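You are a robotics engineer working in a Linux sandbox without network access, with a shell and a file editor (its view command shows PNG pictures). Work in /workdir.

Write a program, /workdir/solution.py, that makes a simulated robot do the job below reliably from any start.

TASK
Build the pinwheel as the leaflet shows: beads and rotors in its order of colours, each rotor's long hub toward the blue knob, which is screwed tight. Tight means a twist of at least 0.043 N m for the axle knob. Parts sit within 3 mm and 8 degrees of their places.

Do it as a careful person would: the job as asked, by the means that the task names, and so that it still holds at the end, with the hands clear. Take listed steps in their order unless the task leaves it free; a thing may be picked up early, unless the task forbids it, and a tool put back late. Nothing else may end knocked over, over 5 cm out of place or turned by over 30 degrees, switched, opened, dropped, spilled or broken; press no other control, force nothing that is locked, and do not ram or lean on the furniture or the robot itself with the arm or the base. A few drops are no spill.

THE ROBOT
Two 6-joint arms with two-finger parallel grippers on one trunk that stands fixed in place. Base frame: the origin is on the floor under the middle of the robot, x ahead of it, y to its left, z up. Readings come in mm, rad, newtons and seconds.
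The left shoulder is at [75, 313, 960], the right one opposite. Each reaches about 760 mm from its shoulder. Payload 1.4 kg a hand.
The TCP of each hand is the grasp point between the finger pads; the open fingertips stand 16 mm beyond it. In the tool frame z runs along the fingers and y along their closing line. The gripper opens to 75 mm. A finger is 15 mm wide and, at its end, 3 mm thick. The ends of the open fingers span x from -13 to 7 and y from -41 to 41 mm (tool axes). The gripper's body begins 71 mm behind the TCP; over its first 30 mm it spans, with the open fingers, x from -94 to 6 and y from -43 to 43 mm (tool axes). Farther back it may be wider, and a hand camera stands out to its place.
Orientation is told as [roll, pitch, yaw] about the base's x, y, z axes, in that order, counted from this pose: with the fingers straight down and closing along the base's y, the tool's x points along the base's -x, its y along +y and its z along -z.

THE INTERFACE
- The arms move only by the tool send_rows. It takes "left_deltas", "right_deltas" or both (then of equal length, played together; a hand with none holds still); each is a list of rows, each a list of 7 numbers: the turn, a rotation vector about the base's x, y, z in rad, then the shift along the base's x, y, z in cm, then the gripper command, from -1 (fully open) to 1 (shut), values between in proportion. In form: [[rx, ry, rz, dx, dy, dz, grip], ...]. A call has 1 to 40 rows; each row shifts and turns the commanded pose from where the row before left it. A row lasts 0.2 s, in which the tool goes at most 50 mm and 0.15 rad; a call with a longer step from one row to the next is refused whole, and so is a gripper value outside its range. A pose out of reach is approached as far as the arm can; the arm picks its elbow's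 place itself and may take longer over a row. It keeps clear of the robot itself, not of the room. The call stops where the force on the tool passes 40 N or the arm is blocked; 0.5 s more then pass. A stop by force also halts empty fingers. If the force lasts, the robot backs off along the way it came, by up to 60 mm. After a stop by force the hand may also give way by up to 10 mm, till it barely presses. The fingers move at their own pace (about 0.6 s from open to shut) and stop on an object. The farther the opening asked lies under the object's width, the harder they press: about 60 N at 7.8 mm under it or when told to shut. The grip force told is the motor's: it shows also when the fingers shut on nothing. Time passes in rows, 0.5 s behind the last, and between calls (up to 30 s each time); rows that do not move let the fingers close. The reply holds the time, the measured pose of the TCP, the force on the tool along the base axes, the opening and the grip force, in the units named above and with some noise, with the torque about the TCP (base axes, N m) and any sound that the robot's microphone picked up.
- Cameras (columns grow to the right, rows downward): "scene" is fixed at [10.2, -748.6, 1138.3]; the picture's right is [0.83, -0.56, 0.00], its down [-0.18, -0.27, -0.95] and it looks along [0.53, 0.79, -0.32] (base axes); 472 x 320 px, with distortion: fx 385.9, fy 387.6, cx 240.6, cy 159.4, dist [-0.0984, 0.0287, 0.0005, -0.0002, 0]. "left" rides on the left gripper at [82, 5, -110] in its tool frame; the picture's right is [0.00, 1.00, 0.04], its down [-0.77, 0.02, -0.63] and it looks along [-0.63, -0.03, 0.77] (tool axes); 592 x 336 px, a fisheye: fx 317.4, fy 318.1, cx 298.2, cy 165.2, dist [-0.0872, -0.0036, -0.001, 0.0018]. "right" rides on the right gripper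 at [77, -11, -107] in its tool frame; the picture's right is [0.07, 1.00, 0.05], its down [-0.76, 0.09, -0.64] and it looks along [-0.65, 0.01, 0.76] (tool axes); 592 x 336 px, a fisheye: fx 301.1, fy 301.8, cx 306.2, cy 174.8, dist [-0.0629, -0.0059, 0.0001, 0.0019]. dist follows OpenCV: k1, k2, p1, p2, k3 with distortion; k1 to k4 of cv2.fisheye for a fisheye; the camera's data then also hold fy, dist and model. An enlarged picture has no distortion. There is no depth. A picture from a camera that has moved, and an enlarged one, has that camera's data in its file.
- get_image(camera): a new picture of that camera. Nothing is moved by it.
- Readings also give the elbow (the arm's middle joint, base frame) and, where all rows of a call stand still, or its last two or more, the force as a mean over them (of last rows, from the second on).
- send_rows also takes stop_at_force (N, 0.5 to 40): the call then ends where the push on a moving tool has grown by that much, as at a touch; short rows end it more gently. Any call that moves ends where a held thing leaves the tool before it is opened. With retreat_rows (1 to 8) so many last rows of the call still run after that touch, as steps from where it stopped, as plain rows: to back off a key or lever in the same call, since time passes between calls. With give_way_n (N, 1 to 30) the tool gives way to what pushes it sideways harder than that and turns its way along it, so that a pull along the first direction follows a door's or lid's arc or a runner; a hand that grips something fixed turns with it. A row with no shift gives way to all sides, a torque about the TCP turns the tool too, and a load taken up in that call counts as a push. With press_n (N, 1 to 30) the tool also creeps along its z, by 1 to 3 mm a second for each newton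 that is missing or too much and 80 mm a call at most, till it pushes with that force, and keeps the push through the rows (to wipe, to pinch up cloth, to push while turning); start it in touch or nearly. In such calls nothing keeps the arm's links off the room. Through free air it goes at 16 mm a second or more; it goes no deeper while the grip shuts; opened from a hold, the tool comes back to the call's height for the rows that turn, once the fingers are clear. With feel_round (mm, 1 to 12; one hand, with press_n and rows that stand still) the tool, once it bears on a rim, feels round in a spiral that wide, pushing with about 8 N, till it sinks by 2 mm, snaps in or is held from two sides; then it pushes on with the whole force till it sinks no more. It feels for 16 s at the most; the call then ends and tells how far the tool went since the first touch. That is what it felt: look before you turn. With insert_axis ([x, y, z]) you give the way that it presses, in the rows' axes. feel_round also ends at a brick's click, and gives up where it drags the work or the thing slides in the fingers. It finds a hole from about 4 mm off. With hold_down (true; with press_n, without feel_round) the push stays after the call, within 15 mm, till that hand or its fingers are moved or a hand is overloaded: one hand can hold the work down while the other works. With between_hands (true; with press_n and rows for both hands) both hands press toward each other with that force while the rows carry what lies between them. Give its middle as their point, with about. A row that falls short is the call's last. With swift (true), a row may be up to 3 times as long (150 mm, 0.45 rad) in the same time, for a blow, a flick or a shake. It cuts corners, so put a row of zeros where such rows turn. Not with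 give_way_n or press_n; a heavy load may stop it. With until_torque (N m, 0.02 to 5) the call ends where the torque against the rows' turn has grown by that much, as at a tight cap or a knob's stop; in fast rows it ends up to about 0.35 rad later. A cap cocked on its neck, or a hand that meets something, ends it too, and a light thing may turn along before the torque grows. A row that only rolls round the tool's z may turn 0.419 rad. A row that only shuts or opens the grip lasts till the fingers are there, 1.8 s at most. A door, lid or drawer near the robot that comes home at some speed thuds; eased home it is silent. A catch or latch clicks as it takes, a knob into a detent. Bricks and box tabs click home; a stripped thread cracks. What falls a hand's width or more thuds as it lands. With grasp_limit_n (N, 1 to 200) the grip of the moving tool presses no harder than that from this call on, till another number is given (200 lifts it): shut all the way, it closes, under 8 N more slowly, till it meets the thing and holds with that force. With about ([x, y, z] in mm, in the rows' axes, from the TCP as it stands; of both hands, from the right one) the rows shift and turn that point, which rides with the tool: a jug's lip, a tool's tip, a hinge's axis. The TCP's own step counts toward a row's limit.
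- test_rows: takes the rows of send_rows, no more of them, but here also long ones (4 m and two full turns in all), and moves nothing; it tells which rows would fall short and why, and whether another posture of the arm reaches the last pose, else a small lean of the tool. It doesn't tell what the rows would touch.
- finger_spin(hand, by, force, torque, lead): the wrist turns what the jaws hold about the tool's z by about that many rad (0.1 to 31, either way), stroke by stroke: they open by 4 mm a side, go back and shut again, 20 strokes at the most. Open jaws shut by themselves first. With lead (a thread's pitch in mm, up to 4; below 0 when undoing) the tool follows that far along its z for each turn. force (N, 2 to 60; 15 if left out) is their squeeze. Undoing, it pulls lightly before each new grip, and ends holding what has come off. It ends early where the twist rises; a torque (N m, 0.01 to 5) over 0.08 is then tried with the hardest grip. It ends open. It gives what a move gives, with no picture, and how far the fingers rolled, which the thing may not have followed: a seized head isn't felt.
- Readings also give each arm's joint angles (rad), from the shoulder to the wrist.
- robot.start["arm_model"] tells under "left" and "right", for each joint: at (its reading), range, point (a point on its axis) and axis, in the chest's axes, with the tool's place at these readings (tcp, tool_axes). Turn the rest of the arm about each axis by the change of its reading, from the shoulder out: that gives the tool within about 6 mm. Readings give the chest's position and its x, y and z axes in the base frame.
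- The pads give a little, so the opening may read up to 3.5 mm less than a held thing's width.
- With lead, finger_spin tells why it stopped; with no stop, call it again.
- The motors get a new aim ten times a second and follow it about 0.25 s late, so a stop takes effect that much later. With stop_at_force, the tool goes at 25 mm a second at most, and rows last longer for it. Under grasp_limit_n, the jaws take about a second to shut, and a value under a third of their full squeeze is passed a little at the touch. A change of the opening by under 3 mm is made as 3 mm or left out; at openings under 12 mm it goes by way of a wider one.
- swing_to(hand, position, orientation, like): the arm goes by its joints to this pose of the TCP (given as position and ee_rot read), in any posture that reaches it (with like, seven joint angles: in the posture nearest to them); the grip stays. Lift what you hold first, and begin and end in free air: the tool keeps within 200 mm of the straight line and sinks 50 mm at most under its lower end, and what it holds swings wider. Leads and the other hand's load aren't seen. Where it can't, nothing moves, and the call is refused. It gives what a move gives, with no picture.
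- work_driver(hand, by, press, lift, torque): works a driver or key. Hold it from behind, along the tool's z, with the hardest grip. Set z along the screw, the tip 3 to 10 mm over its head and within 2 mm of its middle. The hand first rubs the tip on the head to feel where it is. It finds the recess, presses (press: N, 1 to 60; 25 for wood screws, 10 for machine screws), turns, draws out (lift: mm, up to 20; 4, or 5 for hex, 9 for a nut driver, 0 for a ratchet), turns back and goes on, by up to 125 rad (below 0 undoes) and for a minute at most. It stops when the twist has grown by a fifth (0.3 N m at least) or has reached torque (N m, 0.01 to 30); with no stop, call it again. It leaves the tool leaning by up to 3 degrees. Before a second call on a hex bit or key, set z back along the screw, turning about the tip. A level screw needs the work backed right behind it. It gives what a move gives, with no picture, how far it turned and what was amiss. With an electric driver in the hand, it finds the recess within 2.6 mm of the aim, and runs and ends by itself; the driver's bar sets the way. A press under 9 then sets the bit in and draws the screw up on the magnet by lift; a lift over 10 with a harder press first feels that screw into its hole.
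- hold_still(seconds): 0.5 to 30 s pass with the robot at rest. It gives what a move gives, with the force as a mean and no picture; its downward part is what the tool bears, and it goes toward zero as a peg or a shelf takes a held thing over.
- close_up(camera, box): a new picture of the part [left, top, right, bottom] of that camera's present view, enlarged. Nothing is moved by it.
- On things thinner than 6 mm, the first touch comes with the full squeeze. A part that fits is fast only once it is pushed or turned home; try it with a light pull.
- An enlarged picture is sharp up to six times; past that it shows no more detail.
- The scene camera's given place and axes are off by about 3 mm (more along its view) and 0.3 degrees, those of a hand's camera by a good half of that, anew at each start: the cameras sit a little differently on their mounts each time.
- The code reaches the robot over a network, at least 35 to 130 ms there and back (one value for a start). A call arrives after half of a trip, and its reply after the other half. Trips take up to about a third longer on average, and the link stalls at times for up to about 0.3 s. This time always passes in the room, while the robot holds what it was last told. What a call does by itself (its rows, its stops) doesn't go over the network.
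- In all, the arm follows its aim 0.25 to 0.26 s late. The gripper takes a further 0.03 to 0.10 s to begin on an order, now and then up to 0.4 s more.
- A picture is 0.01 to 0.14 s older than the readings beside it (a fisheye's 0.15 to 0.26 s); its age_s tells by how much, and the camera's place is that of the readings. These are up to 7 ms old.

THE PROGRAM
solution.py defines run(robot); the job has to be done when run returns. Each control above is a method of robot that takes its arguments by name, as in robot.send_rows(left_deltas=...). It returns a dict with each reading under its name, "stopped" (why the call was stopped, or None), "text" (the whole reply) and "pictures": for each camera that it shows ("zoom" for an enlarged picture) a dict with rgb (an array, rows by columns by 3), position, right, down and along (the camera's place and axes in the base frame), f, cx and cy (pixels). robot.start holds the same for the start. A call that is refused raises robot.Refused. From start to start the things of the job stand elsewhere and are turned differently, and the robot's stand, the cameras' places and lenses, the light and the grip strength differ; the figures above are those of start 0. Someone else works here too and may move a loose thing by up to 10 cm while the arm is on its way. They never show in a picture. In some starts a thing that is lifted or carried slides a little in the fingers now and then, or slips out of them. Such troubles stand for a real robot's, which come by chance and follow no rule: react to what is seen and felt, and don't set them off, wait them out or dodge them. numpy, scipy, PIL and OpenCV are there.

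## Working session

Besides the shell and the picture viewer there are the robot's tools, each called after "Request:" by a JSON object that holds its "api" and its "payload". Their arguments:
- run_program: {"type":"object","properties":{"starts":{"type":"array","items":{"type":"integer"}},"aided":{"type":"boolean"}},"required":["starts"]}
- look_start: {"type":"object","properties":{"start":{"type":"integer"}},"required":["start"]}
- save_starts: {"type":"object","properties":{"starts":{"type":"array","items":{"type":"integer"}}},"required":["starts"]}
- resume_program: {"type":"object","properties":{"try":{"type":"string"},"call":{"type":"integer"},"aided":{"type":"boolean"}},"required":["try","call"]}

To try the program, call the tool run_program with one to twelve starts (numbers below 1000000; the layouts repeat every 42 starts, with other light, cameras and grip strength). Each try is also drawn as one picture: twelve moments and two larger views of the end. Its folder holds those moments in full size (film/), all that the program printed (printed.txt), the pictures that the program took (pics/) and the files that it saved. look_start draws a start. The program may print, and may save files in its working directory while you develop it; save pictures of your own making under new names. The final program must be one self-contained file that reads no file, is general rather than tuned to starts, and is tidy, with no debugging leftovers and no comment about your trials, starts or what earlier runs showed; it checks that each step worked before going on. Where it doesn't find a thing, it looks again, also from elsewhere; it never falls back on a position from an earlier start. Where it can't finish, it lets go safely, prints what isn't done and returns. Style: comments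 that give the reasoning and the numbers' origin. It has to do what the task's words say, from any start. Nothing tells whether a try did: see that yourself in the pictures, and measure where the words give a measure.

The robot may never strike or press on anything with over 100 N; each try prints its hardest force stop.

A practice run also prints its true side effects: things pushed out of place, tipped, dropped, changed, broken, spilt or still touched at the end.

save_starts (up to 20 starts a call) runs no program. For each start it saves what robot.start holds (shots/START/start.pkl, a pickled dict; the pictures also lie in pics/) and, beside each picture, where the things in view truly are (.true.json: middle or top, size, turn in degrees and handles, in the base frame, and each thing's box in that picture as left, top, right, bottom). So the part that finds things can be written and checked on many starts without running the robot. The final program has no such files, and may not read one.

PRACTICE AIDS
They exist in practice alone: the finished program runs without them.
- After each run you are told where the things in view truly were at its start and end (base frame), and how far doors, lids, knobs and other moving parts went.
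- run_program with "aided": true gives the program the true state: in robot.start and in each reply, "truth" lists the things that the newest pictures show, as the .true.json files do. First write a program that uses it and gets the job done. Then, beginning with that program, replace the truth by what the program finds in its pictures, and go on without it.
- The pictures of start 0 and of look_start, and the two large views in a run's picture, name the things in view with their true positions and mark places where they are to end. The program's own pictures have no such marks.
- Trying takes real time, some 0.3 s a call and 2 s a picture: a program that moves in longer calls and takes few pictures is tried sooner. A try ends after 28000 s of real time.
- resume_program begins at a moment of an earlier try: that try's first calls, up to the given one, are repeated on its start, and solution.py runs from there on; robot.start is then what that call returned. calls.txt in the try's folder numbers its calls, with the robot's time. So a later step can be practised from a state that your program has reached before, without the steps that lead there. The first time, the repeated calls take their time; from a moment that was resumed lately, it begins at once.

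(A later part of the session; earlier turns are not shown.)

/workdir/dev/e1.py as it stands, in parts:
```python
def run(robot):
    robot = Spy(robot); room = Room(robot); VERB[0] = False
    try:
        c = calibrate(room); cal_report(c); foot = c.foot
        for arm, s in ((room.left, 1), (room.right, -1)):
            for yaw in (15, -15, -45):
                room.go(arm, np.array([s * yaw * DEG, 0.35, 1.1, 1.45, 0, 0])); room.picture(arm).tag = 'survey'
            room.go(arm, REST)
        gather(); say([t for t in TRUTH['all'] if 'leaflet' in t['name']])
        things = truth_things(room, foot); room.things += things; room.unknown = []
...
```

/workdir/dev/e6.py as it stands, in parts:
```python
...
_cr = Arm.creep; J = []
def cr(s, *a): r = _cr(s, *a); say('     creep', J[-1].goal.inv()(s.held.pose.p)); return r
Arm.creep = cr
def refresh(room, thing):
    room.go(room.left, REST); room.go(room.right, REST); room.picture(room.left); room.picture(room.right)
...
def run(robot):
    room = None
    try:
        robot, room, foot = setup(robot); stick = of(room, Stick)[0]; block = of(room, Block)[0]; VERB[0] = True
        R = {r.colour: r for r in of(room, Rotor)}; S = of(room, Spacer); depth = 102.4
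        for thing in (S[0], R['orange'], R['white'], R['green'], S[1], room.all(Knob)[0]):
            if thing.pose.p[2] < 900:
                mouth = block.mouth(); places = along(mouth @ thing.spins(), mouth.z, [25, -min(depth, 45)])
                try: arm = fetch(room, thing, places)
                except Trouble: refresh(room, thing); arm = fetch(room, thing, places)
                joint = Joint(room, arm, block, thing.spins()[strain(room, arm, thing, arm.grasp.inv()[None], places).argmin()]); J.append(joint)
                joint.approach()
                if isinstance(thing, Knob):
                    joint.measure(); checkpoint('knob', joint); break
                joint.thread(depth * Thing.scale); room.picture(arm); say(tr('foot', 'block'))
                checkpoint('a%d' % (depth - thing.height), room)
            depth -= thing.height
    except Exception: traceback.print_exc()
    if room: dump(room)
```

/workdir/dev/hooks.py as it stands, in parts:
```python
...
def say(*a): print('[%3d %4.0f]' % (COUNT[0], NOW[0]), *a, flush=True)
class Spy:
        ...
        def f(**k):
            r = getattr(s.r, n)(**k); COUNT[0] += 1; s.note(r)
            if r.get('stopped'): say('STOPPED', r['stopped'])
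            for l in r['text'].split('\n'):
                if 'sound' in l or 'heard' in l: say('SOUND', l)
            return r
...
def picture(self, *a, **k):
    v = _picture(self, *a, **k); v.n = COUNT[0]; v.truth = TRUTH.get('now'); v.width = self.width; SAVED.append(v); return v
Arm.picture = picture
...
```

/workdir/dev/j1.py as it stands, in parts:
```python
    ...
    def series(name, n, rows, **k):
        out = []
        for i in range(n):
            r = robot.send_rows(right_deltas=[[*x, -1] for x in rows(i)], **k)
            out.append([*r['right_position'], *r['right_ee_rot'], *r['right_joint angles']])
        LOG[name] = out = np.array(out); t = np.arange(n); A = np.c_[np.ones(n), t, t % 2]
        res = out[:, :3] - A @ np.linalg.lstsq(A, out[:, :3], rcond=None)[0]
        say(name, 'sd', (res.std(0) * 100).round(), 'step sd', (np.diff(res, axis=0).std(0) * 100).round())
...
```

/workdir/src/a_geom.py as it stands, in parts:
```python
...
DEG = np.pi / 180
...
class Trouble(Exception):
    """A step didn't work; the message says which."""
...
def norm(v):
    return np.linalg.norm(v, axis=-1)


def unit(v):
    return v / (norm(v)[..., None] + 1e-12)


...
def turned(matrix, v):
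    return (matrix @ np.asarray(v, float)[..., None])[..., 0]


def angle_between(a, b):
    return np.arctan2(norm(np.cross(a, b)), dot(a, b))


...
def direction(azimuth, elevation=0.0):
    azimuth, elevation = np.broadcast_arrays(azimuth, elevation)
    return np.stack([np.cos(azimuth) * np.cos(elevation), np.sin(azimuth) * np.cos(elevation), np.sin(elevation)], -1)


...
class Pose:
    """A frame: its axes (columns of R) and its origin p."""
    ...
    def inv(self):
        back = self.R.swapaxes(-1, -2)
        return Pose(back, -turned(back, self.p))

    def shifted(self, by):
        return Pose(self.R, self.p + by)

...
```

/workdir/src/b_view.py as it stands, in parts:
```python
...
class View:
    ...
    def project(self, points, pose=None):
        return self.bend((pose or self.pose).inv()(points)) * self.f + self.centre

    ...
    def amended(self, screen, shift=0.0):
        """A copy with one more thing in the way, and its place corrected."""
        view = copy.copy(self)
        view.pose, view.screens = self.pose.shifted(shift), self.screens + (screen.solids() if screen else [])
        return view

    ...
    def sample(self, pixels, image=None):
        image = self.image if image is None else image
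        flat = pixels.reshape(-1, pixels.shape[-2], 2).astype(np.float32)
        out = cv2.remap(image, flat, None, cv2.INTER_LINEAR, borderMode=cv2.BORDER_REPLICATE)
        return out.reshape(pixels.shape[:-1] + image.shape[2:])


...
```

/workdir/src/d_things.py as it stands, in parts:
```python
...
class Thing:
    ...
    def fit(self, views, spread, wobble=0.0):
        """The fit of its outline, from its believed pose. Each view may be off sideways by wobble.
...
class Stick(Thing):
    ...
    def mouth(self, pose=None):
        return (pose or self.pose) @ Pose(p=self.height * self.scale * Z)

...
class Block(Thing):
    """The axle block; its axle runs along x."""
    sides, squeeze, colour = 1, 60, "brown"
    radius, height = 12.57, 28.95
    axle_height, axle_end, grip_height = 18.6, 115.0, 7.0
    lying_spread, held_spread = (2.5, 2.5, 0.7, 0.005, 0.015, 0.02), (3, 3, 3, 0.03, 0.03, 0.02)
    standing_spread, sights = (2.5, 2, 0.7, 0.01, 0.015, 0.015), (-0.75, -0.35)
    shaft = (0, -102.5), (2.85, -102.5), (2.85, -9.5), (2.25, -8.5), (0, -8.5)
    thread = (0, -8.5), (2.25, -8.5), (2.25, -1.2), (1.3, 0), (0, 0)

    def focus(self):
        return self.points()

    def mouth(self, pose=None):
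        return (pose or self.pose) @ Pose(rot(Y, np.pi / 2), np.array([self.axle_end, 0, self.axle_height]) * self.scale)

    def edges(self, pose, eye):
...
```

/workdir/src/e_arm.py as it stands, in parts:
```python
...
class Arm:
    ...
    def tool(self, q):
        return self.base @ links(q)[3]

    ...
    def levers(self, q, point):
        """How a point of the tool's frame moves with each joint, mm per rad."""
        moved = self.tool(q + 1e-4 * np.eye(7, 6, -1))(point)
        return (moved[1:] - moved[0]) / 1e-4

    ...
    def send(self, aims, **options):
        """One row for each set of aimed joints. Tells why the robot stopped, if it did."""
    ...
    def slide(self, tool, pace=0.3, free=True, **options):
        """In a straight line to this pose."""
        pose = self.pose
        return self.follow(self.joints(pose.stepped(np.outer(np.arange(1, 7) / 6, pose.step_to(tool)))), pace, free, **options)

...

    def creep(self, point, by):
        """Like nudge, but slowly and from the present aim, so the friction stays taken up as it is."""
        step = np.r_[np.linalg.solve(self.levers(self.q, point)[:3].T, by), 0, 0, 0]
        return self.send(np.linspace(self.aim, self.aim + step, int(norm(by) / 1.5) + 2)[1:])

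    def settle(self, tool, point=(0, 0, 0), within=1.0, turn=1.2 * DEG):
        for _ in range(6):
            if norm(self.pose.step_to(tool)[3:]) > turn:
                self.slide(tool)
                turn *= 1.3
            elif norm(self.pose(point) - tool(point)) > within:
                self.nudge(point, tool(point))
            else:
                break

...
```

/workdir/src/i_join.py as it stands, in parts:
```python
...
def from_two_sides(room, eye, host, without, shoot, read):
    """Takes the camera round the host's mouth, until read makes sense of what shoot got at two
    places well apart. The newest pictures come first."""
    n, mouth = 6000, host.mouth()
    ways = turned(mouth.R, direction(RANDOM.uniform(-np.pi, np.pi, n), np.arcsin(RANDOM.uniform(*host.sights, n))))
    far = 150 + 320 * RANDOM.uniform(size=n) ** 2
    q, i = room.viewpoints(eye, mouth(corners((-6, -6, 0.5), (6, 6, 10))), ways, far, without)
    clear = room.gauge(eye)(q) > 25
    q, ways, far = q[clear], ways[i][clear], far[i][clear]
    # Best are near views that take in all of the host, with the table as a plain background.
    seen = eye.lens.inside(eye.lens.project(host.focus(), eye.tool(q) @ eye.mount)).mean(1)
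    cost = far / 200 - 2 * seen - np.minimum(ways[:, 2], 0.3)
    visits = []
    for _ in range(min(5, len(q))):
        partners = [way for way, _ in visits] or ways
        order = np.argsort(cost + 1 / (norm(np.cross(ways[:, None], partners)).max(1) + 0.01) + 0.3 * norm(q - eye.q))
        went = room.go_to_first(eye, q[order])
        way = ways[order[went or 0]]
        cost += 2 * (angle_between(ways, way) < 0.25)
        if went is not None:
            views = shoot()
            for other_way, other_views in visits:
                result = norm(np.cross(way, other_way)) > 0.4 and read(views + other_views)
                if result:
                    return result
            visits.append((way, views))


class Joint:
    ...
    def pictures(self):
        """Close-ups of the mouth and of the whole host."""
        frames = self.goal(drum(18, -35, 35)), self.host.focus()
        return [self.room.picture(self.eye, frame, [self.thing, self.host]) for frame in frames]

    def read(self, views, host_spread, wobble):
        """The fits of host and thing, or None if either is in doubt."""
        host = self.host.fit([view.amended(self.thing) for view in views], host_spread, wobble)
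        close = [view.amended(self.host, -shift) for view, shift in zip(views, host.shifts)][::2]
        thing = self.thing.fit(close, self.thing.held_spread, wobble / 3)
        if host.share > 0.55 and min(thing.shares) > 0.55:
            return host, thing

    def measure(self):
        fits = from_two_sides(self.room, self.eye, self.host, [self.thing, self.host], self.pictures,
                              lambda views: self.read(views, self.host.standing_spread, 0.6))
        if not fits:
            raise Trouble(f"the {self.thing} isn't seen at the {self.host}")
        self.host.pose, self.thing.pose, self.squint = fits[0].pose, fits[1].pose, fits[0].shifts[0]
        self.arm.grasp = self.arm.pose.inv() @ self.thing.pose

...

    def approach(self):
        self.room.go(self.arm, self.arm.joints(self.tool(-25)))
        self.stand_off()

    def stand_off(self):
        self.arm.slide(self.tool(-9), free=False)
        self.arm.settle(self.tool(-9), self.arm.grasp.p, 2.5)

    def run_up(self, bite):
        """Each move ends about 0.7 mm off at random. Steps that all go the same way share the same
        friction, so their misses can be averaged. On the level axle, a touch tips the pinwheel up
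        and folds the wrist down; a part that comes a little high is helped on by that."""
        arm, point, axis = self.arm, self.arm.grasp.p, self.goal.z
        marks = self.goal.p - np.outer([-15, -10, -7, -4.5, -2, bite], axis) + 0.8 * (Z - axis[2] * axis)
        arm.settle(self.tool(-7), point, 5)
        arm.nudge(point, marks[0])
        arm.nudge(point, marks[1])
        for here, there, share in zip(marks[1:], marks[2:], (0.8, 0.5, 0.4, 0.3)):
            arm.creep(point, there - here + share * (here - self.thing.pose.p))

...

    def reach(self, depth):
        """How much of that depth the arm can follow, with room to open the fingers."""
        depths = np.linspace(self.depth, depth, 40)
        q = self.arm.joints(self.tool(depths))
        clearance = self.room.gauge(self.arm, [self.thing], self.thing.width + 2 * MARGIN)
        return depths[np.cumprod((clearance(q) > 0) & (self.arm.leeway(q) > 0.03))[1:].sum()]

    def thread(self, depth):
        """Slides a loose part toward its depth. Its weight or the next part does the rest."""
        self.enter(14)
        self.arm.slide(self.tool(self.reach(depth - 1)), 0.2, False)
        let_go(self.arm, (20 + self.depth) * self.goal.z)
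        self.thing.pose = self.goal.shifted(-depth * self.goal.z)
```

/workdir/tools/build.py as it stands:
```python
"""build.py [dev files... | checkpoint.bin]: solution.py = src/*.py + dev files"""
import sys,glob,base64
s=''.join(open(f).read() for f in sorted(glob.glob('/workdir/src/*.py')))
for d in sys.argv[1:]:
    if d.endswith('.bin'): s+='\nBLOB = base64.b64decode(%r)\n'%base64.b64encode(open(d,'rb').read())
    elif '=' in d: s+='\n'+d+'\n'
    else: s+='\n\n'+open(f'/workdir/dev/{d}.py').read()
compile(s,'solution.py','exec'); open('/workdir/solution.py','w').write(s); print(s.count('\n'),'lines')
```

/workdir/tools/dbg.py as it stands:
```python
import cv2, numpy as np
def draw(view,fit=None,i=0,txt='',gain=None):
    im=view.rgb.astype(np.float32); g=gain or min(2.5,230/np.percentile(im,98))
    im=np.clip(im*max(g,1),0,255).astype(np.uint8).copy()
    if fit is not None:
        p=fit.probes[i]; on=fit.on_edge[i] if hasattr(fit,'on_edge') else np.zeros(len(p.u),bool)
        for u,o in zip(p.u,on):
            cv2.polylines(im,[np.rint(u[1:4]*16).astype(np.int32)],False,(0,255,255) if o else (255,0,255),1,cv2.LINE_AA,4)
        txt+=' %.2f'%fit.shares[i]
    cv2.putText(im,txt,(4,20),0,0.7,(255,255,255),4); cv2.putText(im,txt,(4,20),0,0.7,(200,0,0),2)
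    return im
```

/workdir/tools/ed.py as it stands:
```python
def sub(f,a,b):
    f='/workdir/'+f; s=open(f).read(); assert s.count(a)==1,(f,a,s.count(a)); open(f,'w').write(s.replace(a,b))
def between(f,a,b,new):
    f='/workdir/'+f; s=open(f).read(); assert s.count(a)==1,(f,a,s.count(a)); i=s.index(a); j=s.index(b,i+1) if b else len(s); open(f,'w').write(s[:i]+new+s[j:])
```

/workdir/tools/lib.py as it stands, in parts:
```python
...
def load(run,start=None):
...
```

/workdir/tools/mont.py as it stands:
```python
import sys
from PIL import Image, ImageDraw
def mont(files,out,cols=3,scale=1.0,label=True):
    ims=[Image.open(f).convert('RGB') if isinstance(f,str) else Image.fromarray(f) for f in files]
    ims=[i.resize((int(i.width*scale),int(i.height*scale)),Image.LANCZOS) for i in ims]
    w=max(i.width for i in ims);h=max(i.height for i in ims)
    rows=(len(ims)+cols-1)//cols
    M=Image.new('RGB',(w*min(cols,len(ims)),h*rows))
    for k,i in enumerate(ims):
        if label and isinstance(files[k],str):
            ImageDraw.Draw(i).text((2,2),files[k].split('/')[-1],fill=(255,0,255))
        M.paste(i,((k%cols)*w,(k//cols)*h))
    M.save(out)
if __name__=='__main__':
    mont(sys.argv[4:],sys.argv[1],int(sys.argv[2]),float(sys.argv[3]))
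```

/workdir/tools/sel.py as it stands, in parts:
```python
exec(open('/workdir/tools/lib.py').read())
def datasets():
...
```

```bash
cd /workdir && cat > /tmp/a.py <<'E'
import pickle,numpy as np
np.set_printoptions(precision=1,suppress=True,linewidth=220)
L=pickle.load(open('runs/026_start1/jit.pkl','rb'))
for k in ('step0.001','step0.01','step0.03','step0.1','alt slow','alt'):
    o=L[k]; print(k); print((o[:,:3]-o[0,:3]).T); 
    if k in('step0.01','step0.03'): print(((o[:,[6,7,9,10,11,12]]-o[0,[6,7,9,10,11,12]])*1e3).round().astype(int).T)
E
python3 /tmp/a.py
```

```text
step0.001
[[ 0.   0.   0.   0.   0.   0.   0.   0.   0.   0.   0.   0.   0.   0.   0.   0. ]
 [ 0.   0.   0.   0.   0.   0.   0.   0.   0.   0.   0.   0.   0.   0.  -0.1 -0.1]
 [ 0.   0.   0.   0.   0.   0.   0.   0.   0.   0.   0.   0.   0.   0.   0.   0. ]]
step0.01
[[0.  0.4 0.8 0.8 1.  0.9 0.9 0.9 0.9 0.8 0.8 0.8 0.8 0.8 0.8 0.8]
 [0.  0.6 0.3 0.3 0.  0.1 0.1 0.1 0.1 0.5 0.5 0.5 0.5 0.5 0.5 0.5]
 [0.  0.5 0.6 0.6 0.7 0.7 0.7 0.7 0.7 0.1 0.1 0.1 0.1 0.1 0.1 0.1]]
[[ 0  2  0  0 -1 -1 -1 -1 -1  0  0  0  0  0  0  0]
 [ 0  2  2  2  2  2  2  2  2  3  3  3  3  3  3  3]
 [ 0  0  0  0  0  0  0  0  0  0  0  0  0  0  0  0]
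 [ 0 -6 -6 -6 -6 -6 -6 -6 -6 -6 -6 -6 -6 -6 -6 -6]
 [ 0  2  0  0  0 -1 -1 -1 -1  0  0  0  0  0  0  0]
 [ 0  0  0  0  0  0  0  0  0  0  0  0  0  0  0  0]]
step0.03
[[ 0.   0.   0.2  0.4  0.9  1.   1.   2.1  2.2  3.4  3.2  3.7  3.7  3.7  4.6  5. ]
 [ 0.   0.1  0.1  0.2  0.2  0.4  0.4 -0.1  1.  -0.1  0.3  0.4  0.4  0.4  0.6  0.5]
 [ 0.   0.  -1.6 -1.1 -0.4 -1.3 -1.3 -2.3 -2.  -1.5 -1.3 -1.  -1.  -1.   0.6 -0.7]]
[[  0   0   0   0   0   0   0  -4   0  -5  -4  -4  -4  -4  -5  -5]
 [  0   0   7   7   7  11  11  16  20  21  21  21  21  21  21  27]
 [  0   0   0  -1  -3  -3  -3  -3  -5  -7  -7 -10 -10 -10 -14 -14]
 [  0   0   0   0   0   0   0  -5  -7  -7  -7  -7  -7  -7  -7  -7]
 [  0   0  -2  -2  -2  -2  -2  -4  -4  -5  -5  -5  -5  -5  -5  -5]
 [  0   0   0   0   0   0   0   0   0   0   0   0   0   0   0   0]]
step0.1
[[ 0.   1.   2.3  3.6  3.7  5.6  6.6  7.8  8.8 10.2 10.6 11.5 11.7 12.6 13.7 15.2]
 [ 0.  -0.1 -0.5  0.2  0.2 -0.6 -0.8 -0.3 -0.9 -1.  -0.5 -0.4 -0.4 -0.4 -0.6 -0.4]
 [ 0.  -0.7 -0.1  0.1  0.1 -0.4 -0.2 -1.3 -1.   0.9  1.2  1.2  0.3 -0.3 -0.8  0.5]]
alt slow
[[ 0.  -1.   0.1 -1.4  0.6 -0.7 -0.1 -1.2  0.4  0.2  0.5 -0.3  0.6 -0.7]
 [ 0.   0.8  0.4  1.4  0.2  0.5  0.1  0.7 -0.1  0.5 -0.1  0.6  0.   0.3]
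 [ 0.   0.8  0.4  1.6 -0.2  1.   0.3  2.4 -0.1  2.1  0.3  1.8  1.5  0.9]]
alt
[[ 0.  -1.4  0.1 -1.2 -0.3 -1.2  0.4 -0.9  0.4 -0.5 -0.3 -0.4  0.5 -0.5  0.7  0.1]
 [ 0.   0.7 -0.4  0.4 -0.9  1.   0.1  0.8  0.   0.   0.2  0.1 -0.2  1.3 -0.6  0.5]
 [ 0.   0.5 -0.1  1.1 -0.5  0.7  0.4  1.   1.2  2.3  0.3  0.4 -0.2  1.4 -0.5  2.7]]
```

```bash
cd /workdir && python3 - <<'E'
exec(open('tools/ed.py').read())
between('dev/j1.py',"    series('zero'","    pickle.dump","""    for d, n in ((.001, 30), (.0025, 12), (.005, 6), (.01, 3), (.03, 1)):
        series('creep%g' % d, 22, lambda i: [[0, 0, 0, d, 0, 0]] * n); o = LOG['creep%g' % d]; print((o[:, :3] - o[0, :3]).T)
""")
E
python3 tools/build.py hooks j1
```

```text
1537 lines
```

Request:
{"api": "run_program", "payload": {"starts": [1], "aided": true}}

```text
start 1: the program ran to its end; ended at 294 s after 111 calls; force stops 0; side effects: none; picture: runs/027_start1/film.png
truly, at the start (base frame, mm): pinwheel foot middle [411.0, -30.0, 757.0], turned -44.0 degrees; square stick middle [382.0, 133.0, 757.0], turned 93.0 degrees; axle block middle [382.0, 176.0, 762.0], turned -76.0 degrees; pinwheel rotor middle [527.0, -226.0, 760.0], turned 8.0 degrees; large bead middle [407.0, 261.0, 761.0], turned -143.0 degrees; pinwheel rotor middle [446.0, -392.0, 760.0], turned -55.0 degrees; large bead middle [283.0, 374.0, 756.0], turned 47.0 degrees; pinwheel rotor middle [361.0, -264.0, 760.0], turned -94.0 degrees; large bead middle [277.0, 292.0, 761.0], turned 120.0 degrees; axle spacer middle [209.0, 195.0, 746.0], turned 92.0 degrees; axle spacer middle [350.0, 224.0, 751.0], turned 178.0 degrees; axle knob middle [514.0, -351.0, 754.0], turned -178.0 degrees; stick parts tray middle [369.0,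 200.0, 752.0], turned -76.0 degrees; rotor tray middle [486.0, -308.0, 749.0], turned -79.0 degrees; pinwheel leaflet middle [713.0, 53.0, 874.0], turned -73.0 degrees
truly, at the end (base frame, mm): pinwheel foot middle [411.0, -30.0, 757.0], turned -44.0 degrees; square stick middle [382.0, 133.0, 757.0], turned 93.0 degrees; axle block middle [382.0, 176.0, 762.0], turned -76.0 degrees; pinwheel rotor middle [527.0, -226.0, 760.0], turned 8.0 degrees; large bead middle [407.0, 261.0, 761.0], turned -143.0 degrees; pinwheel rotor middle [446.0, -392.0, 760.0], turned -55.0 degrees; large bead middle [283.0, 374.0, 756.0], turned 47.0 degrees; pinwheel rotor middle [361.0, -264.0, 760.0], turned -94.0 degrees; large bead middle [277.0, 292.0, 761.0], turned 120.0 degrees; axle spacer middle [209.0, 195.0, 746.0], turned 92.0 degrees; axle spacer middle [350.0, 224.0, 751.0], turned 178.0 degrees; axle knob middle [514.0, -351.0, 754.0], turned -178.0 degrees; stick parts tray middle [369.0, 200.0, 752.0], turned -76.0 degrees; rotor tray middle [486.0, -308.0, 749.0], turned -79.0 degrees; pinwheel leaflet middle [713.0, 53.0, 874.0], turned -73.0 degrees
[ 23  148] creep0.001 sd [0. 3. 3.] step sd [0. 2. 2.]
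[[ 0.   0.   0.   0.   0.   0.   0.   0.   0.   0.   0.   0.   0.   0.   0.   0.   0.   0.   0.   0.   0.   0. ]
 [ 0.   0.   0.   0.   0.   0.   0.   0.   0.   0.   0.   0.   0.   0.   0.   0.   0.   0.  -0.1 -0.1 -0.1 -0.1]
 [ 0.   0.   0.  -0.1 -0.1 -0.1 -0.1 -0.1 -0.1 -0.1 -0.1 -0.1 -0.1 -0.1 -0.1 -0.1 -0.1 -0.1 -0.1 -0.1 -0.1 -0.1]]
[ 45  213] creep0.0025 sd [0. 0. 0.] step sd [0. 0. 0.]
[[0. 0. 0. 0. 0. 0. 0. 0. 0. 0. 0. 0. 0. 0. 0. 0. 0. 0. 0. 0. 0. 0.]
 [0. 0. 0. 0. 0. 0. 0. 0. 0. 0. 0. 0. 0. 0. 0. 0. 0. 0. 0. 0. 0. 0.]
 [0. 0. 0. 0. 0. 0. 0. 0. 0. 0. 0. 0. 0. 0. 0. 0. 0. 0. 0. 0. 0. 0.]]
[ 67  252] creep0.005 sd [26. 33. 42.] step sd [31. 40. 51.]
[[ 0.   1.   1.3  1.8  2.7  3.   3.   4.1  4.6  4.9  5.6  6.1  6.8  7.6  8.   8.6  9.5 10.3 10.7 10.7 11.5 12.6]
 [ 0.   0.2  0.  -0.2  0.2  0.2  0.2 -0.1  0.1  0.2  0.4  0.6  0.   0.2  0.3  0.5 -0.6 -0.4 -0.2 -0.2 -0.2  1. ]
 [ 0.  -0.4 -0.4  0.4  0.  -0.9 -0.9 -0.5 -0.5 -0.7  0.1  0.  -0.5  0.3 -0.1 -0.2 -0.7 -1.2 -0.2 -0.2  0.   0.4]]
[ 89  277] creep0.01 sd [30. 33. 56.] step sd [39. 45. 56.]
[[ 0.   0.   0.6  1.4  1.4  1.4  2.4  2.5  2.4  2.4  2.8  3.4  3.4  4.   4.3  4.3  5.3  5.3  5.3  5.3  5.3  6.4]
 [ 0.   0.  -0.3  0.1  0.1 -0.2 -1.  -1.1 -0.3 -0.3 -0.2 -0.4 -0.4 -1.5 -0.3 -0.3 -0.7 -0.7 -0.7 -0.7 -0.7 -0.9]
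 [ 0.   0.  -0.6  0.6  0.6  0.5  1.2  1.3  0.2  0.2  0.  -0.7 -0.7 -1.1 -0.2 -0.2 -1.1 -1.1 -1.1 -1.1 -1.1 -0.2]]
[111  294] creep0.03 sd [35. 34. 37.] step sd [45. 24. 42.]
[[ 0.   0.   0.1  0.1  0.1  1.4  1.4  1.4  2.3  2.3  2.3  3.1  3.4  4.2  4.2  4.2  4.2  4.   5.2  5.2  5.2  5.9]
 [ 0.   0.   0.1  0.1  0.1  1.   1.   1.   0.9  0.9  0.9  0.4  0.2  0.3  0.3  0.3  0.3  0.5  0.4  0.4  0.4  0.1]
 [ 0.   0.  -0.4 -0.4 -0.4 -1.  -1.  -1.  -0.4 -0.4 -0.4 -1.8 -1.1 -0.5 -0.4 -0.4 -0.4 -1.1 -0.7 -0.7 -0.6 -1.1]]
```

```bash
cd /workdir && cat > /tmp/a.py <<'E'
exec(open('/workdir/tools/lib.py').read())
room,V,L=load('025_start1'); print(Thing.scale)
ims=[]
for v in V:
    if v.n in (334,337,340,363,366,391,394,419,422,425):
        R,p,s=v.fits['brown block']; b=Block(Pose(R,p)); m=b.mouth()
        side=unit(np.cross(m.z,v.pose.p-m.p))
        a,c=np.meshgrid(np.arange(-32,4,.05),np.arange(-5,5.001,.05))
        pts=m.p+a[...,None]*m.z+c[...,None]*side
        im=v.sample(v.project(pts)).astype(np.uint8).copy()
        for r in (-2.85,2.85): im[int(100+r*Thing.scale*20),:30]=(0,255,0); im[int(100+r*Thing.scale*20),400:410]=(0,255,0)
        for r in (-2.25,2.25): im[int(100+r*Thing.scale*20),540:548]=(0,255,0)
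        im[90:110,640]=(0,255,0)
        cv2.putText(im,'%d %.0f %.0f'%(v.n,norm(v.pose.p-m.p),angle_between(m.z,v.pose.p-m.p)/DEG),(4,16),0,.6,(255,0,0),2); ims.append(im)
mont(ims,'v/m.png',2)
E
python3 /tmp/a.py
```

```text
pictures 42 views 41
1.0208727023321316Traceback (most recent call last):
  File "/tmp/a.py", line 6, in <module>
    R,p,s=v.fits['brown block']; b=Block(Pose(R,p)); m=b.mouth()
          ~~~~~~^^^^^^^^^^^^^^^
KeyError: 'brown block'
```

View /workdir/v/m.png

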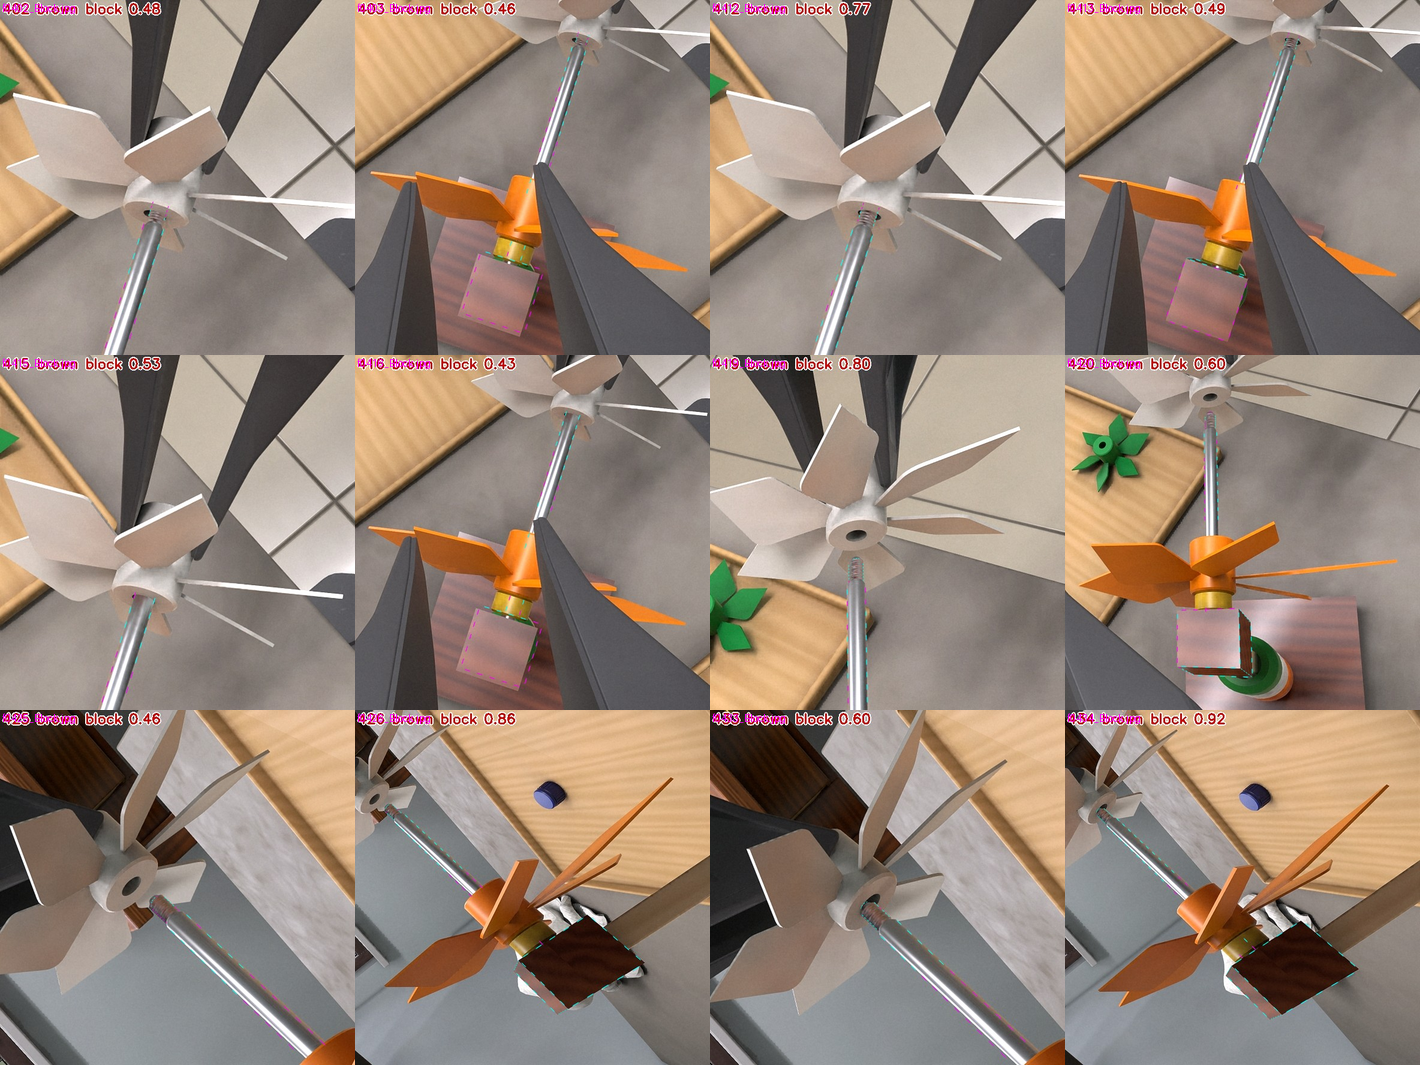

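```bash
cd /workdir && python3 - <<'E'
exec(open('tools/ed.py').read())
sub('dev/hooks.py',"v.width = self.width; SAVED","v.width = self.width; v.fits = {}; SAVED")
E
cat > /tmp/a.py <<'E'
exec(open('/workdir/tools/lib.py').read())
room,V,L=load('025_start1'); N={v.n:v for v in V}
b0=[Pose(*t[1:]) for t in L['things'] if 'block' in t[0]][0]
ims=[]
for a,c in ((337,340),(363,366),(391,394),(422,425)):
    vs=[N[a],N[a+1],N[c],N[c+1]]; f=Block(b0).fit(vs,Block.standing_spread,.6); print(f.x,f.shares)
    for k in (0,2):
        v=vs[k]; m=Block(f.pose.shifted(f.shifts[k])).mouth()
        side=unit(np.cross(m.z,v.pose.p-m.p))
        a,c=np.meshgrid(np.arange(-32,4,.05),np.arange(-5,5.001,.05))
        pts=m.p+a[...,None]*m.z+c[...,None]*side
        im=v.sample(v.project(pts)).astype(np.uint8).copy()
        for r in (-2.85,2.85): im[int(100+r*Thing.scale*20),:30]=(0,255,0); im[int(100+r*Thing.scale*20),400:410]=(0,255,0)
        for r in (-2.25,2.25): im[int(100+r*Thing.scale*20),540:548]=(0,255,0)
        im[90:110,640]=(0,255,0)
        cv2.putText(im,'%d %.0f %.0f'%(v.n,norm(v.pose.p-m.p),angle_between(m.z,v.pose.p-m.p)/DEG),(4,16),0,.6,(255,0,0),2); ims.append(im)
mont(ims,'v/m.png',2,.8)
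E
python3 /tmp/a.py
```

```text
pictures 42 views 41
[ 1.85 -0.61  0.82 -0.    0.    0.    0.   -0.4  -0.82 -0.83 -1.3  -0.62 -0.44 -1.11 -0.46] [np.float64(0.7741935483870968), np.float64(0.7777777777777778), np.float64(0.8378378378378378), np.float64(0.7564102564102564)]
[-0.09 -0.22  0.49 -0.01 -0.   -0.    0.    0.7  -0.33  0.49  0.31  0.37 -0.03 -0.44 -0.16] [np.float64(0.7857142857142857), np.float64(0.6379310344827587), np.float64(0.7727272727272727), np.float64(0.7777777777777778)]
[ 1.1  -0.39  1.38 -0.   -0.    0.    0.   -0.43 -0.8  -0.93 -0.45 -0.69 -0.37 -0.66 -0.35] [np.float64(0.6111111111111112), np.float64(0.9102564102564102), np.float64(1.0), np.float64(0.5079365079365079)]
[ 0.93 -2.67 -0.15 -0.05 -0.01  0.    0.   -0.1   0.55  0.2  -1.25  0.52 -0.04  0.43  0.24] [np.float64(0.9333333333333333), np.float64(0.8148148148148148), np.float64(0.9047619047619048), np.float64(0.7671232876712328)]
```

View /workdir/v/m.png

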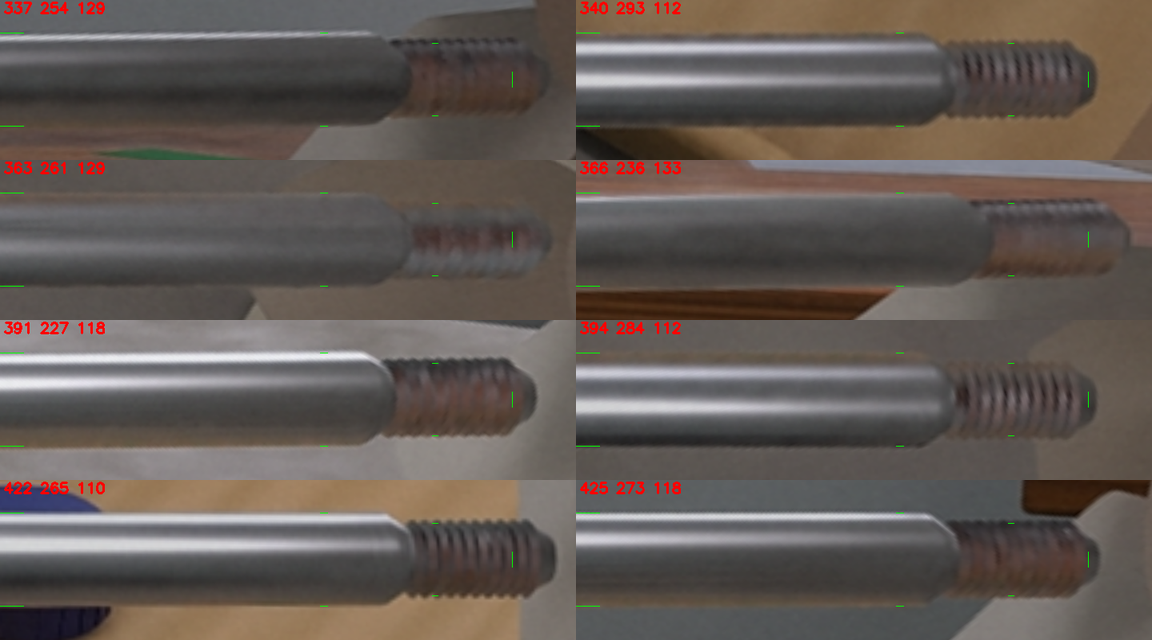

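```bash
cd /workdir && python3 - <<'E'
exec(open('tools/ed.py').read())
sub('src/d_things.py',"18.6, 115.0, 7.0","18.6, 115.5, 7.0")
sub('src/d_things.py',"""    shaft = (0, -102.5), (2.85, -102.5), (2.85, -9.5), (2.25, -8.5), (0, -8.5)
    thread = (0, -8.5), (2.25, -8.5), (2.25, -1.2), (1.3, 0), (0, 0)""","""    shaft = (0, -102.9), (2.85, -102.9), (2.85, -10.5), (2.35, -9), (0, -9)
    thread = (0, -9), (2.35, -9), (2.35, -1.2), (1.3, 0), (0, 0)""")
between('src/e_arm.py','    def creep(self','    def settle(self','''    def creep(self, point, shifts):
        """Like nudge, but by a row for each shift from the present aim, so that the friction stays
        taken up as it is."""
        steps = np.linalg.solve(self.levers(self.q, point)[:3].T, shifts.T).T
        return self.send(self.aim + np.c_[steps, 0 * steps])

''')
sub('src/i_join.py',"""    # Best are near views that take in all of the host, with the table as a plain background.""","""    # Best are near views that take in all of the host, with the table as a plain background,
    # but not from so high that its top glares.""")
sub('src/i_join.py',"- np.minimum(ways[:, 2], 0.3)","- np.minimum(ways[:, 2], 0.3) + 3 * np.maximum(ways[:, 2] - 0.7, 0)")
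between('src/i_join.py','    def measure(self)','    def approach(self','''    def study(self, host_spread):
        fits = from_two_sides(self.room, self.eye, self.host, [self.thing, self.host], self.pictures,
                              lambda views: self.read(views, host_spread, 0.6))
        self.squint = fits[0].shifts[0] if fits else np.zeros(3)
        return fits

    def measure(self):
        fits = self.study(self.host.standing_spread)
        if not fits:
            raise Trouble(f"the {self.thing} isn't seen at the {self.host}")
        self.host.pose, self.thing.pose = fits[0].pose, fits[1].pose
        self.arm.grasp = self.arm.pose.inv() @ self.thing.pose

    def glance(self):
        """Where the thing is against the mouth, which it may be pushing aside. One view mostly does."""
        views = [view.amended(None, -self.squint) for view in self.pictures()]
        spread = np.multiply(self.host.standing_spread, [2, 1, 0.3, 1, 1, 1])
        fits = self.read(views, spread, 0) or self.study(spread)
        if fits:
            return (self.host.mouth(fits[0].pose) @ self.spin).inv()(fits[1].pose.p)

    def is_on(self, depth):
        at = self.glance()
        return at is not None and -at[2] > depth and norm(at[:2]) < 4

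''')
between('src/i_join.py','        for here, there, share in zip','    def reach(self','''        for here, there, share in zip(marks[1:], marks[2:], (0.5, 0.4, 0.3, 0.25)):
            step = there - here + share * (here - self.thing.pose.p)
            arm.creep(point, np.linspace(0, step, int(norm(step) / 1.5) + 2)[1:])

    def coax(self, depth):
        """Whether the thing is that deep, if need be after stirring it off a rim or shoulder. The
        host goes along for the first 3 mm or so."""
        if self.is_on(depth):
            return True
        turns = np.arange(1, 33) / 8
        circles = direction(2 * np.pi * turns) * np.interp(turns, [0, 0.5, 3, 4], [0, 2, 5.5, 0])[:, None]
        self.arm.creep(self.arm.grasp.p, turned(self.goal.R, circles))
        return self.is_on(depth)

    def enter(self, deep=0):
        """Just in, which does no harm if it misses; then, for loose parts, so deep that there is no doubt."""
        for attempt in range(12):
            if attempt % 2 == 0:
                self.measure()
            self.run_up(3.5)
            if self.coax(1.2):
                if not deep:
                    return
                self.arm.slide(self.tool(deep), 0.1, False)
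                if self.coax(deep - 3.5):
                    return
            self.stand_off()
        raise Trouble(f"the {self.thing} doesn't go onto the {self.host}")

''')
sub('src/i_join.py',"self.enter(14)","self.enter(15)")
sub('dev/e6.py',"def cr(s, *a): r = _cr(s, *a); say('     creep', J[-1].goal.inv()(s.held.pose.p)); return r","def cr(s, *a):\n    if len(a[1]) > 20: say('     stir')\n    return _cr(s, *a)")
sub('dev/e6.py',"VERB[0] = True","VERB[0] = False")
E
python3 tools/build.py hooks aid e2 e6 runs/023_start1/cp_a68.bin 'Arm.load=np.zeros(6)'
```

```text
1682 lines
```

Request:
{"api": "resume_program", "payload": {"try": "023_start1", "call": 320, "aided": true}}

```text
start 1: the program ran to its end; ended at 949 s after 169 calls; force stops 0; side effects: pinwheel knob is still touched; picture: runs/028_start1/film.png
truly, at the start (base frame, mm): pinwheel foot middle [411.0, -30.0, 757.0], turned -44.0 degrees; square stick middle [382.0, 133.0, 757.0], turned 93.0 degrees; axle block middle [382.0, 176.0, 762.0], turned -76.0 degrees; pinwheel rotor middle [527.0, -226.0, 760.0], turned 8.0 degrees; large bead middle [407.0, 261.0, 761.0], turned -143.0 degrees; pinwheel rotor middle [446.0, -392.0, 760.0], turned -55.0 degrees; large bead middle [283.0, 374.0, 756.0], turned 47.0 degrees; pinwheel rotor middle [361.0, -264.0, 760.0], turned -94.0 degrees; large bead middle [277.0, 292.0, 761.0], turned 120.0 degrees; axle spacer middle [209.0, 195.0, 746.0], turned 92.0 degrees; axle spacer middle [350.0, 224.0, 751.0], turned 178.0 degrees; axle knob middle [514.0, -351.0, 754.0], turned -178.0 degrees; stick parts tray middle [369.0, 200.0, 752.0], turned -76.0 degrees; rotor tray middle [486.0, -308.0, 749.0], turned -79.0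 degrees; pinwheel leaflet middle [713.0, 53.0, 874.0], turned -73.0 degrees
truly, at the end (base frame, mm): pinwheel foot middle [411.0, -30.0, 757.0], turned -44.0 degrees; square stick middle [410.0, -31.0, 842.0], turned 46.0 degrees; axle block middle [373.0, -71.0, 931.0], turned -44.0 degrees; pinwheel rotor middle [384.0, -59.0, 934.0], turned -43.0 degrees; large bead middle [411.0, -30.0, 788.0], turned -113.0 degrees; pinwheel rotor middle [367.0, -77.0, 933.0], turned 138.0 degrees; large bead middle [411.0, -31.0, 818.0], turned -101.0 degrees; pinwheel rotor middle [349.0, -96.0, 931.0], turned -59.0 degrees; large bead middle [411.0, -31.0, 847.0], turned 160.0 degrees; axle spacer middle [396.0, -46.0, 935.0], turned 133.0 degrees; axle spacer middle [337.0, -108.0, 931.0], turned 130.0 degrees; axle knob middle [318.0, -131.0, 929.0], turned 139.0 degrees; rotor tray middle [486.0, -308.0, 749.0], turned -79.0 degrees; stick parts tray middle [369.0, 200.0, 752.0], turned -76.0 degrees
[329  642] picked white rotor right [ 5.  -0.  30.9] [-0.4  0.  -0.9] w 17.9 19.7
[349  681]   glance [-2.9  0.4 -1. ] believed [-1.4 -0.9 -2.8]
[349  681]      stir
[352  689]   glance [ 1.  -0.4 -6.1] believed [ 3.  -1.2 -5.5]
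[370  707]   glance None believed [ -0.7  -1.3 -14.3]
[370  707]      stir
[373  715]   glance [  0.   -0.3 -15.6] believed [  1.6  -3.3 -16. ]
[377  725] [(' foot', [411.0, -30.0, 757.0], -44.0, 0), ('block', [373.0, -70.0, 931.0], -44.0, 92)]
[377  725] CHECKPOINT a43
[385  747] picked green rotor right [ 6.4  0.  28.9] [-0.5  0.  -0.8] w 17.6 19.7
[402  774]   glance [-0.2 -1.3 -4.8] believed [ 0.9 -0.5 -4.7]
[405  778]   glance [ -1.2  -0.5 -10.1] believed [ -0.6  -0.1 -14.7]
[405  778]      stir
[408  786]   glance [ -0.2  -2.  -16.8] believed [  0.5  -1.7 -16. ]
[412  793] [(' foot', [411.0, -30.0, 757.0], -44.0, 0), ('block', [373.0, -71.0, 931.0], -44.0, 93)]
[412  793] CHECKPOINT a18
[427  823] picked yellow spacer right [ 3.3 -0.  20.6] [-0.3  0.  -0.9] w 14.8 15.7
[459  878]   glance [-2.5  0.6 -6. ] believed [-0.1  0.8 -3.6]
[462  884]   glance [  2.7  -2.  -13.7] believed [  0.6   1.6 -14.7]
[466  889] [(' foot', [411.0, -30.0, 757.0], -44.0, 0), ('block', [373.0, -71.0, 931.0], -44.0, 93)]
[466  889] CHECKPOINT a9
[478  914] picked blue knob right [ 6.1 -0.  21.6] [-0.5  0.  -0.8] w 24.6 25.7
[489  948] CHECKPOINT knob
```

```bash
cd /workdir/runs/028_start1; ls f035* f036* f043* f044* f045* f048* | tr '\n' ' '; python3 ../../tools/mont.py ../../v/m.png 5 0.48 f0354_Block.jpg f0354_Rotor.jpg f0355_Block.jpg f0357_Rotor.jpg f0360_Rotor.jpg f0363_Rotor.jpg f0366_Rotor.jpg f0369_Rotor.jpg $(ls f04[345]*_Spacer.jpg) $(ls f048*_Knob.jpg)
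```

```text
f0351_Block.jpg f0351_Rotor.jpg f0352_Block.jpg f0354_Block.jpg f0354_Rotor.jpg f0355_Block.jpg f0433_Block.jpg f0433_Spacer.jpg f0434_Block.jpg f0436_Block.jpg f0436_Spacer.jpg f0437_Block.jpg f0445_Block.jpg f0445_Spacer.jpg f0446_Block.jpg f0448_Block.jpg f0448_Spacer.jpg f0449_Block.jpg f0451_Block.jpg f0451_Spacer.jpg f0452_Block.jpg f0453_Block.jpg f0453_Spacer.jpg f0454_Block.jpg f0456_Block.jpg f0456_Spacer.jpg f0457_Block.jpg f0458_Block.jpg f0458_Spacer.jpg f0459_Block.jpg f0482_Block.jpg f0482_Knob.jpg f0483_Block.jpg f0485_Block.jpg f0485_Knob.jpg f0486_Block.jpg f0488_Block.jpg f0488_Knob.jpg f0489_Block.jpg ls: cannot access 'f036*': No such file or directory
Traceback (most recent call last):
  File "/workdir/runs/028_start1/../../tools/mont.py", line 15, in <module>
    mont(sys.argv[4:],sys.argv[1],int(sys.argv[2]),float(sys.argv[3]))
    ~~~~^^^^^^^^^^^^^^^^^^^^^^^^^^^^^^^^^^^^^^^^^^^^^^^^^^^^^^^^^^^^^^
  File "/workdir/runs/028_start1/../../tools/mont.py", line 4, in mont
    ims=[Image.open(f).convert('RGB') if isinstance(f,str) else Image.fromarray(f) for f in files]
         ~~~~~~~~~~^^^
FileNotFoundError: [Errno 2] No such file or directory: 'f0357_Rotor.jpg'
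```

View /workdir/v/m.png

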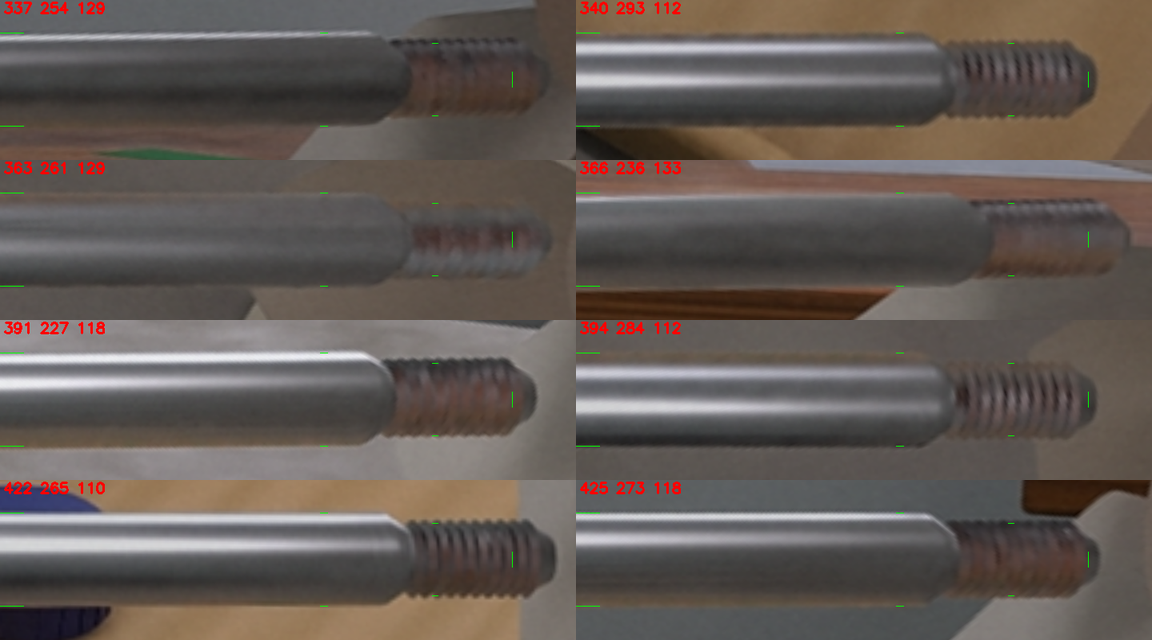

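```bash
cd /workdir/runs/028_start1; python3 ../../tools/mont.py ../../v/m.png 5 0.48 f0433_Spacer.jpg f0434_Block.jpg f0436_Spacer.jpg f0437_Block.jpg f0445_Spacer.jpg f0448_Spacer.jpg f0451_Spacer.jpg f0456_Spacer.jpg f0458_Spacer.jpg f0461_Spacer.jpg f0482_Knob.jpg f0485_Knob.jpg f0488_Knob.jpg f0488_Block.jpg f0489_Block.jpg
```

```text
(no output)
```

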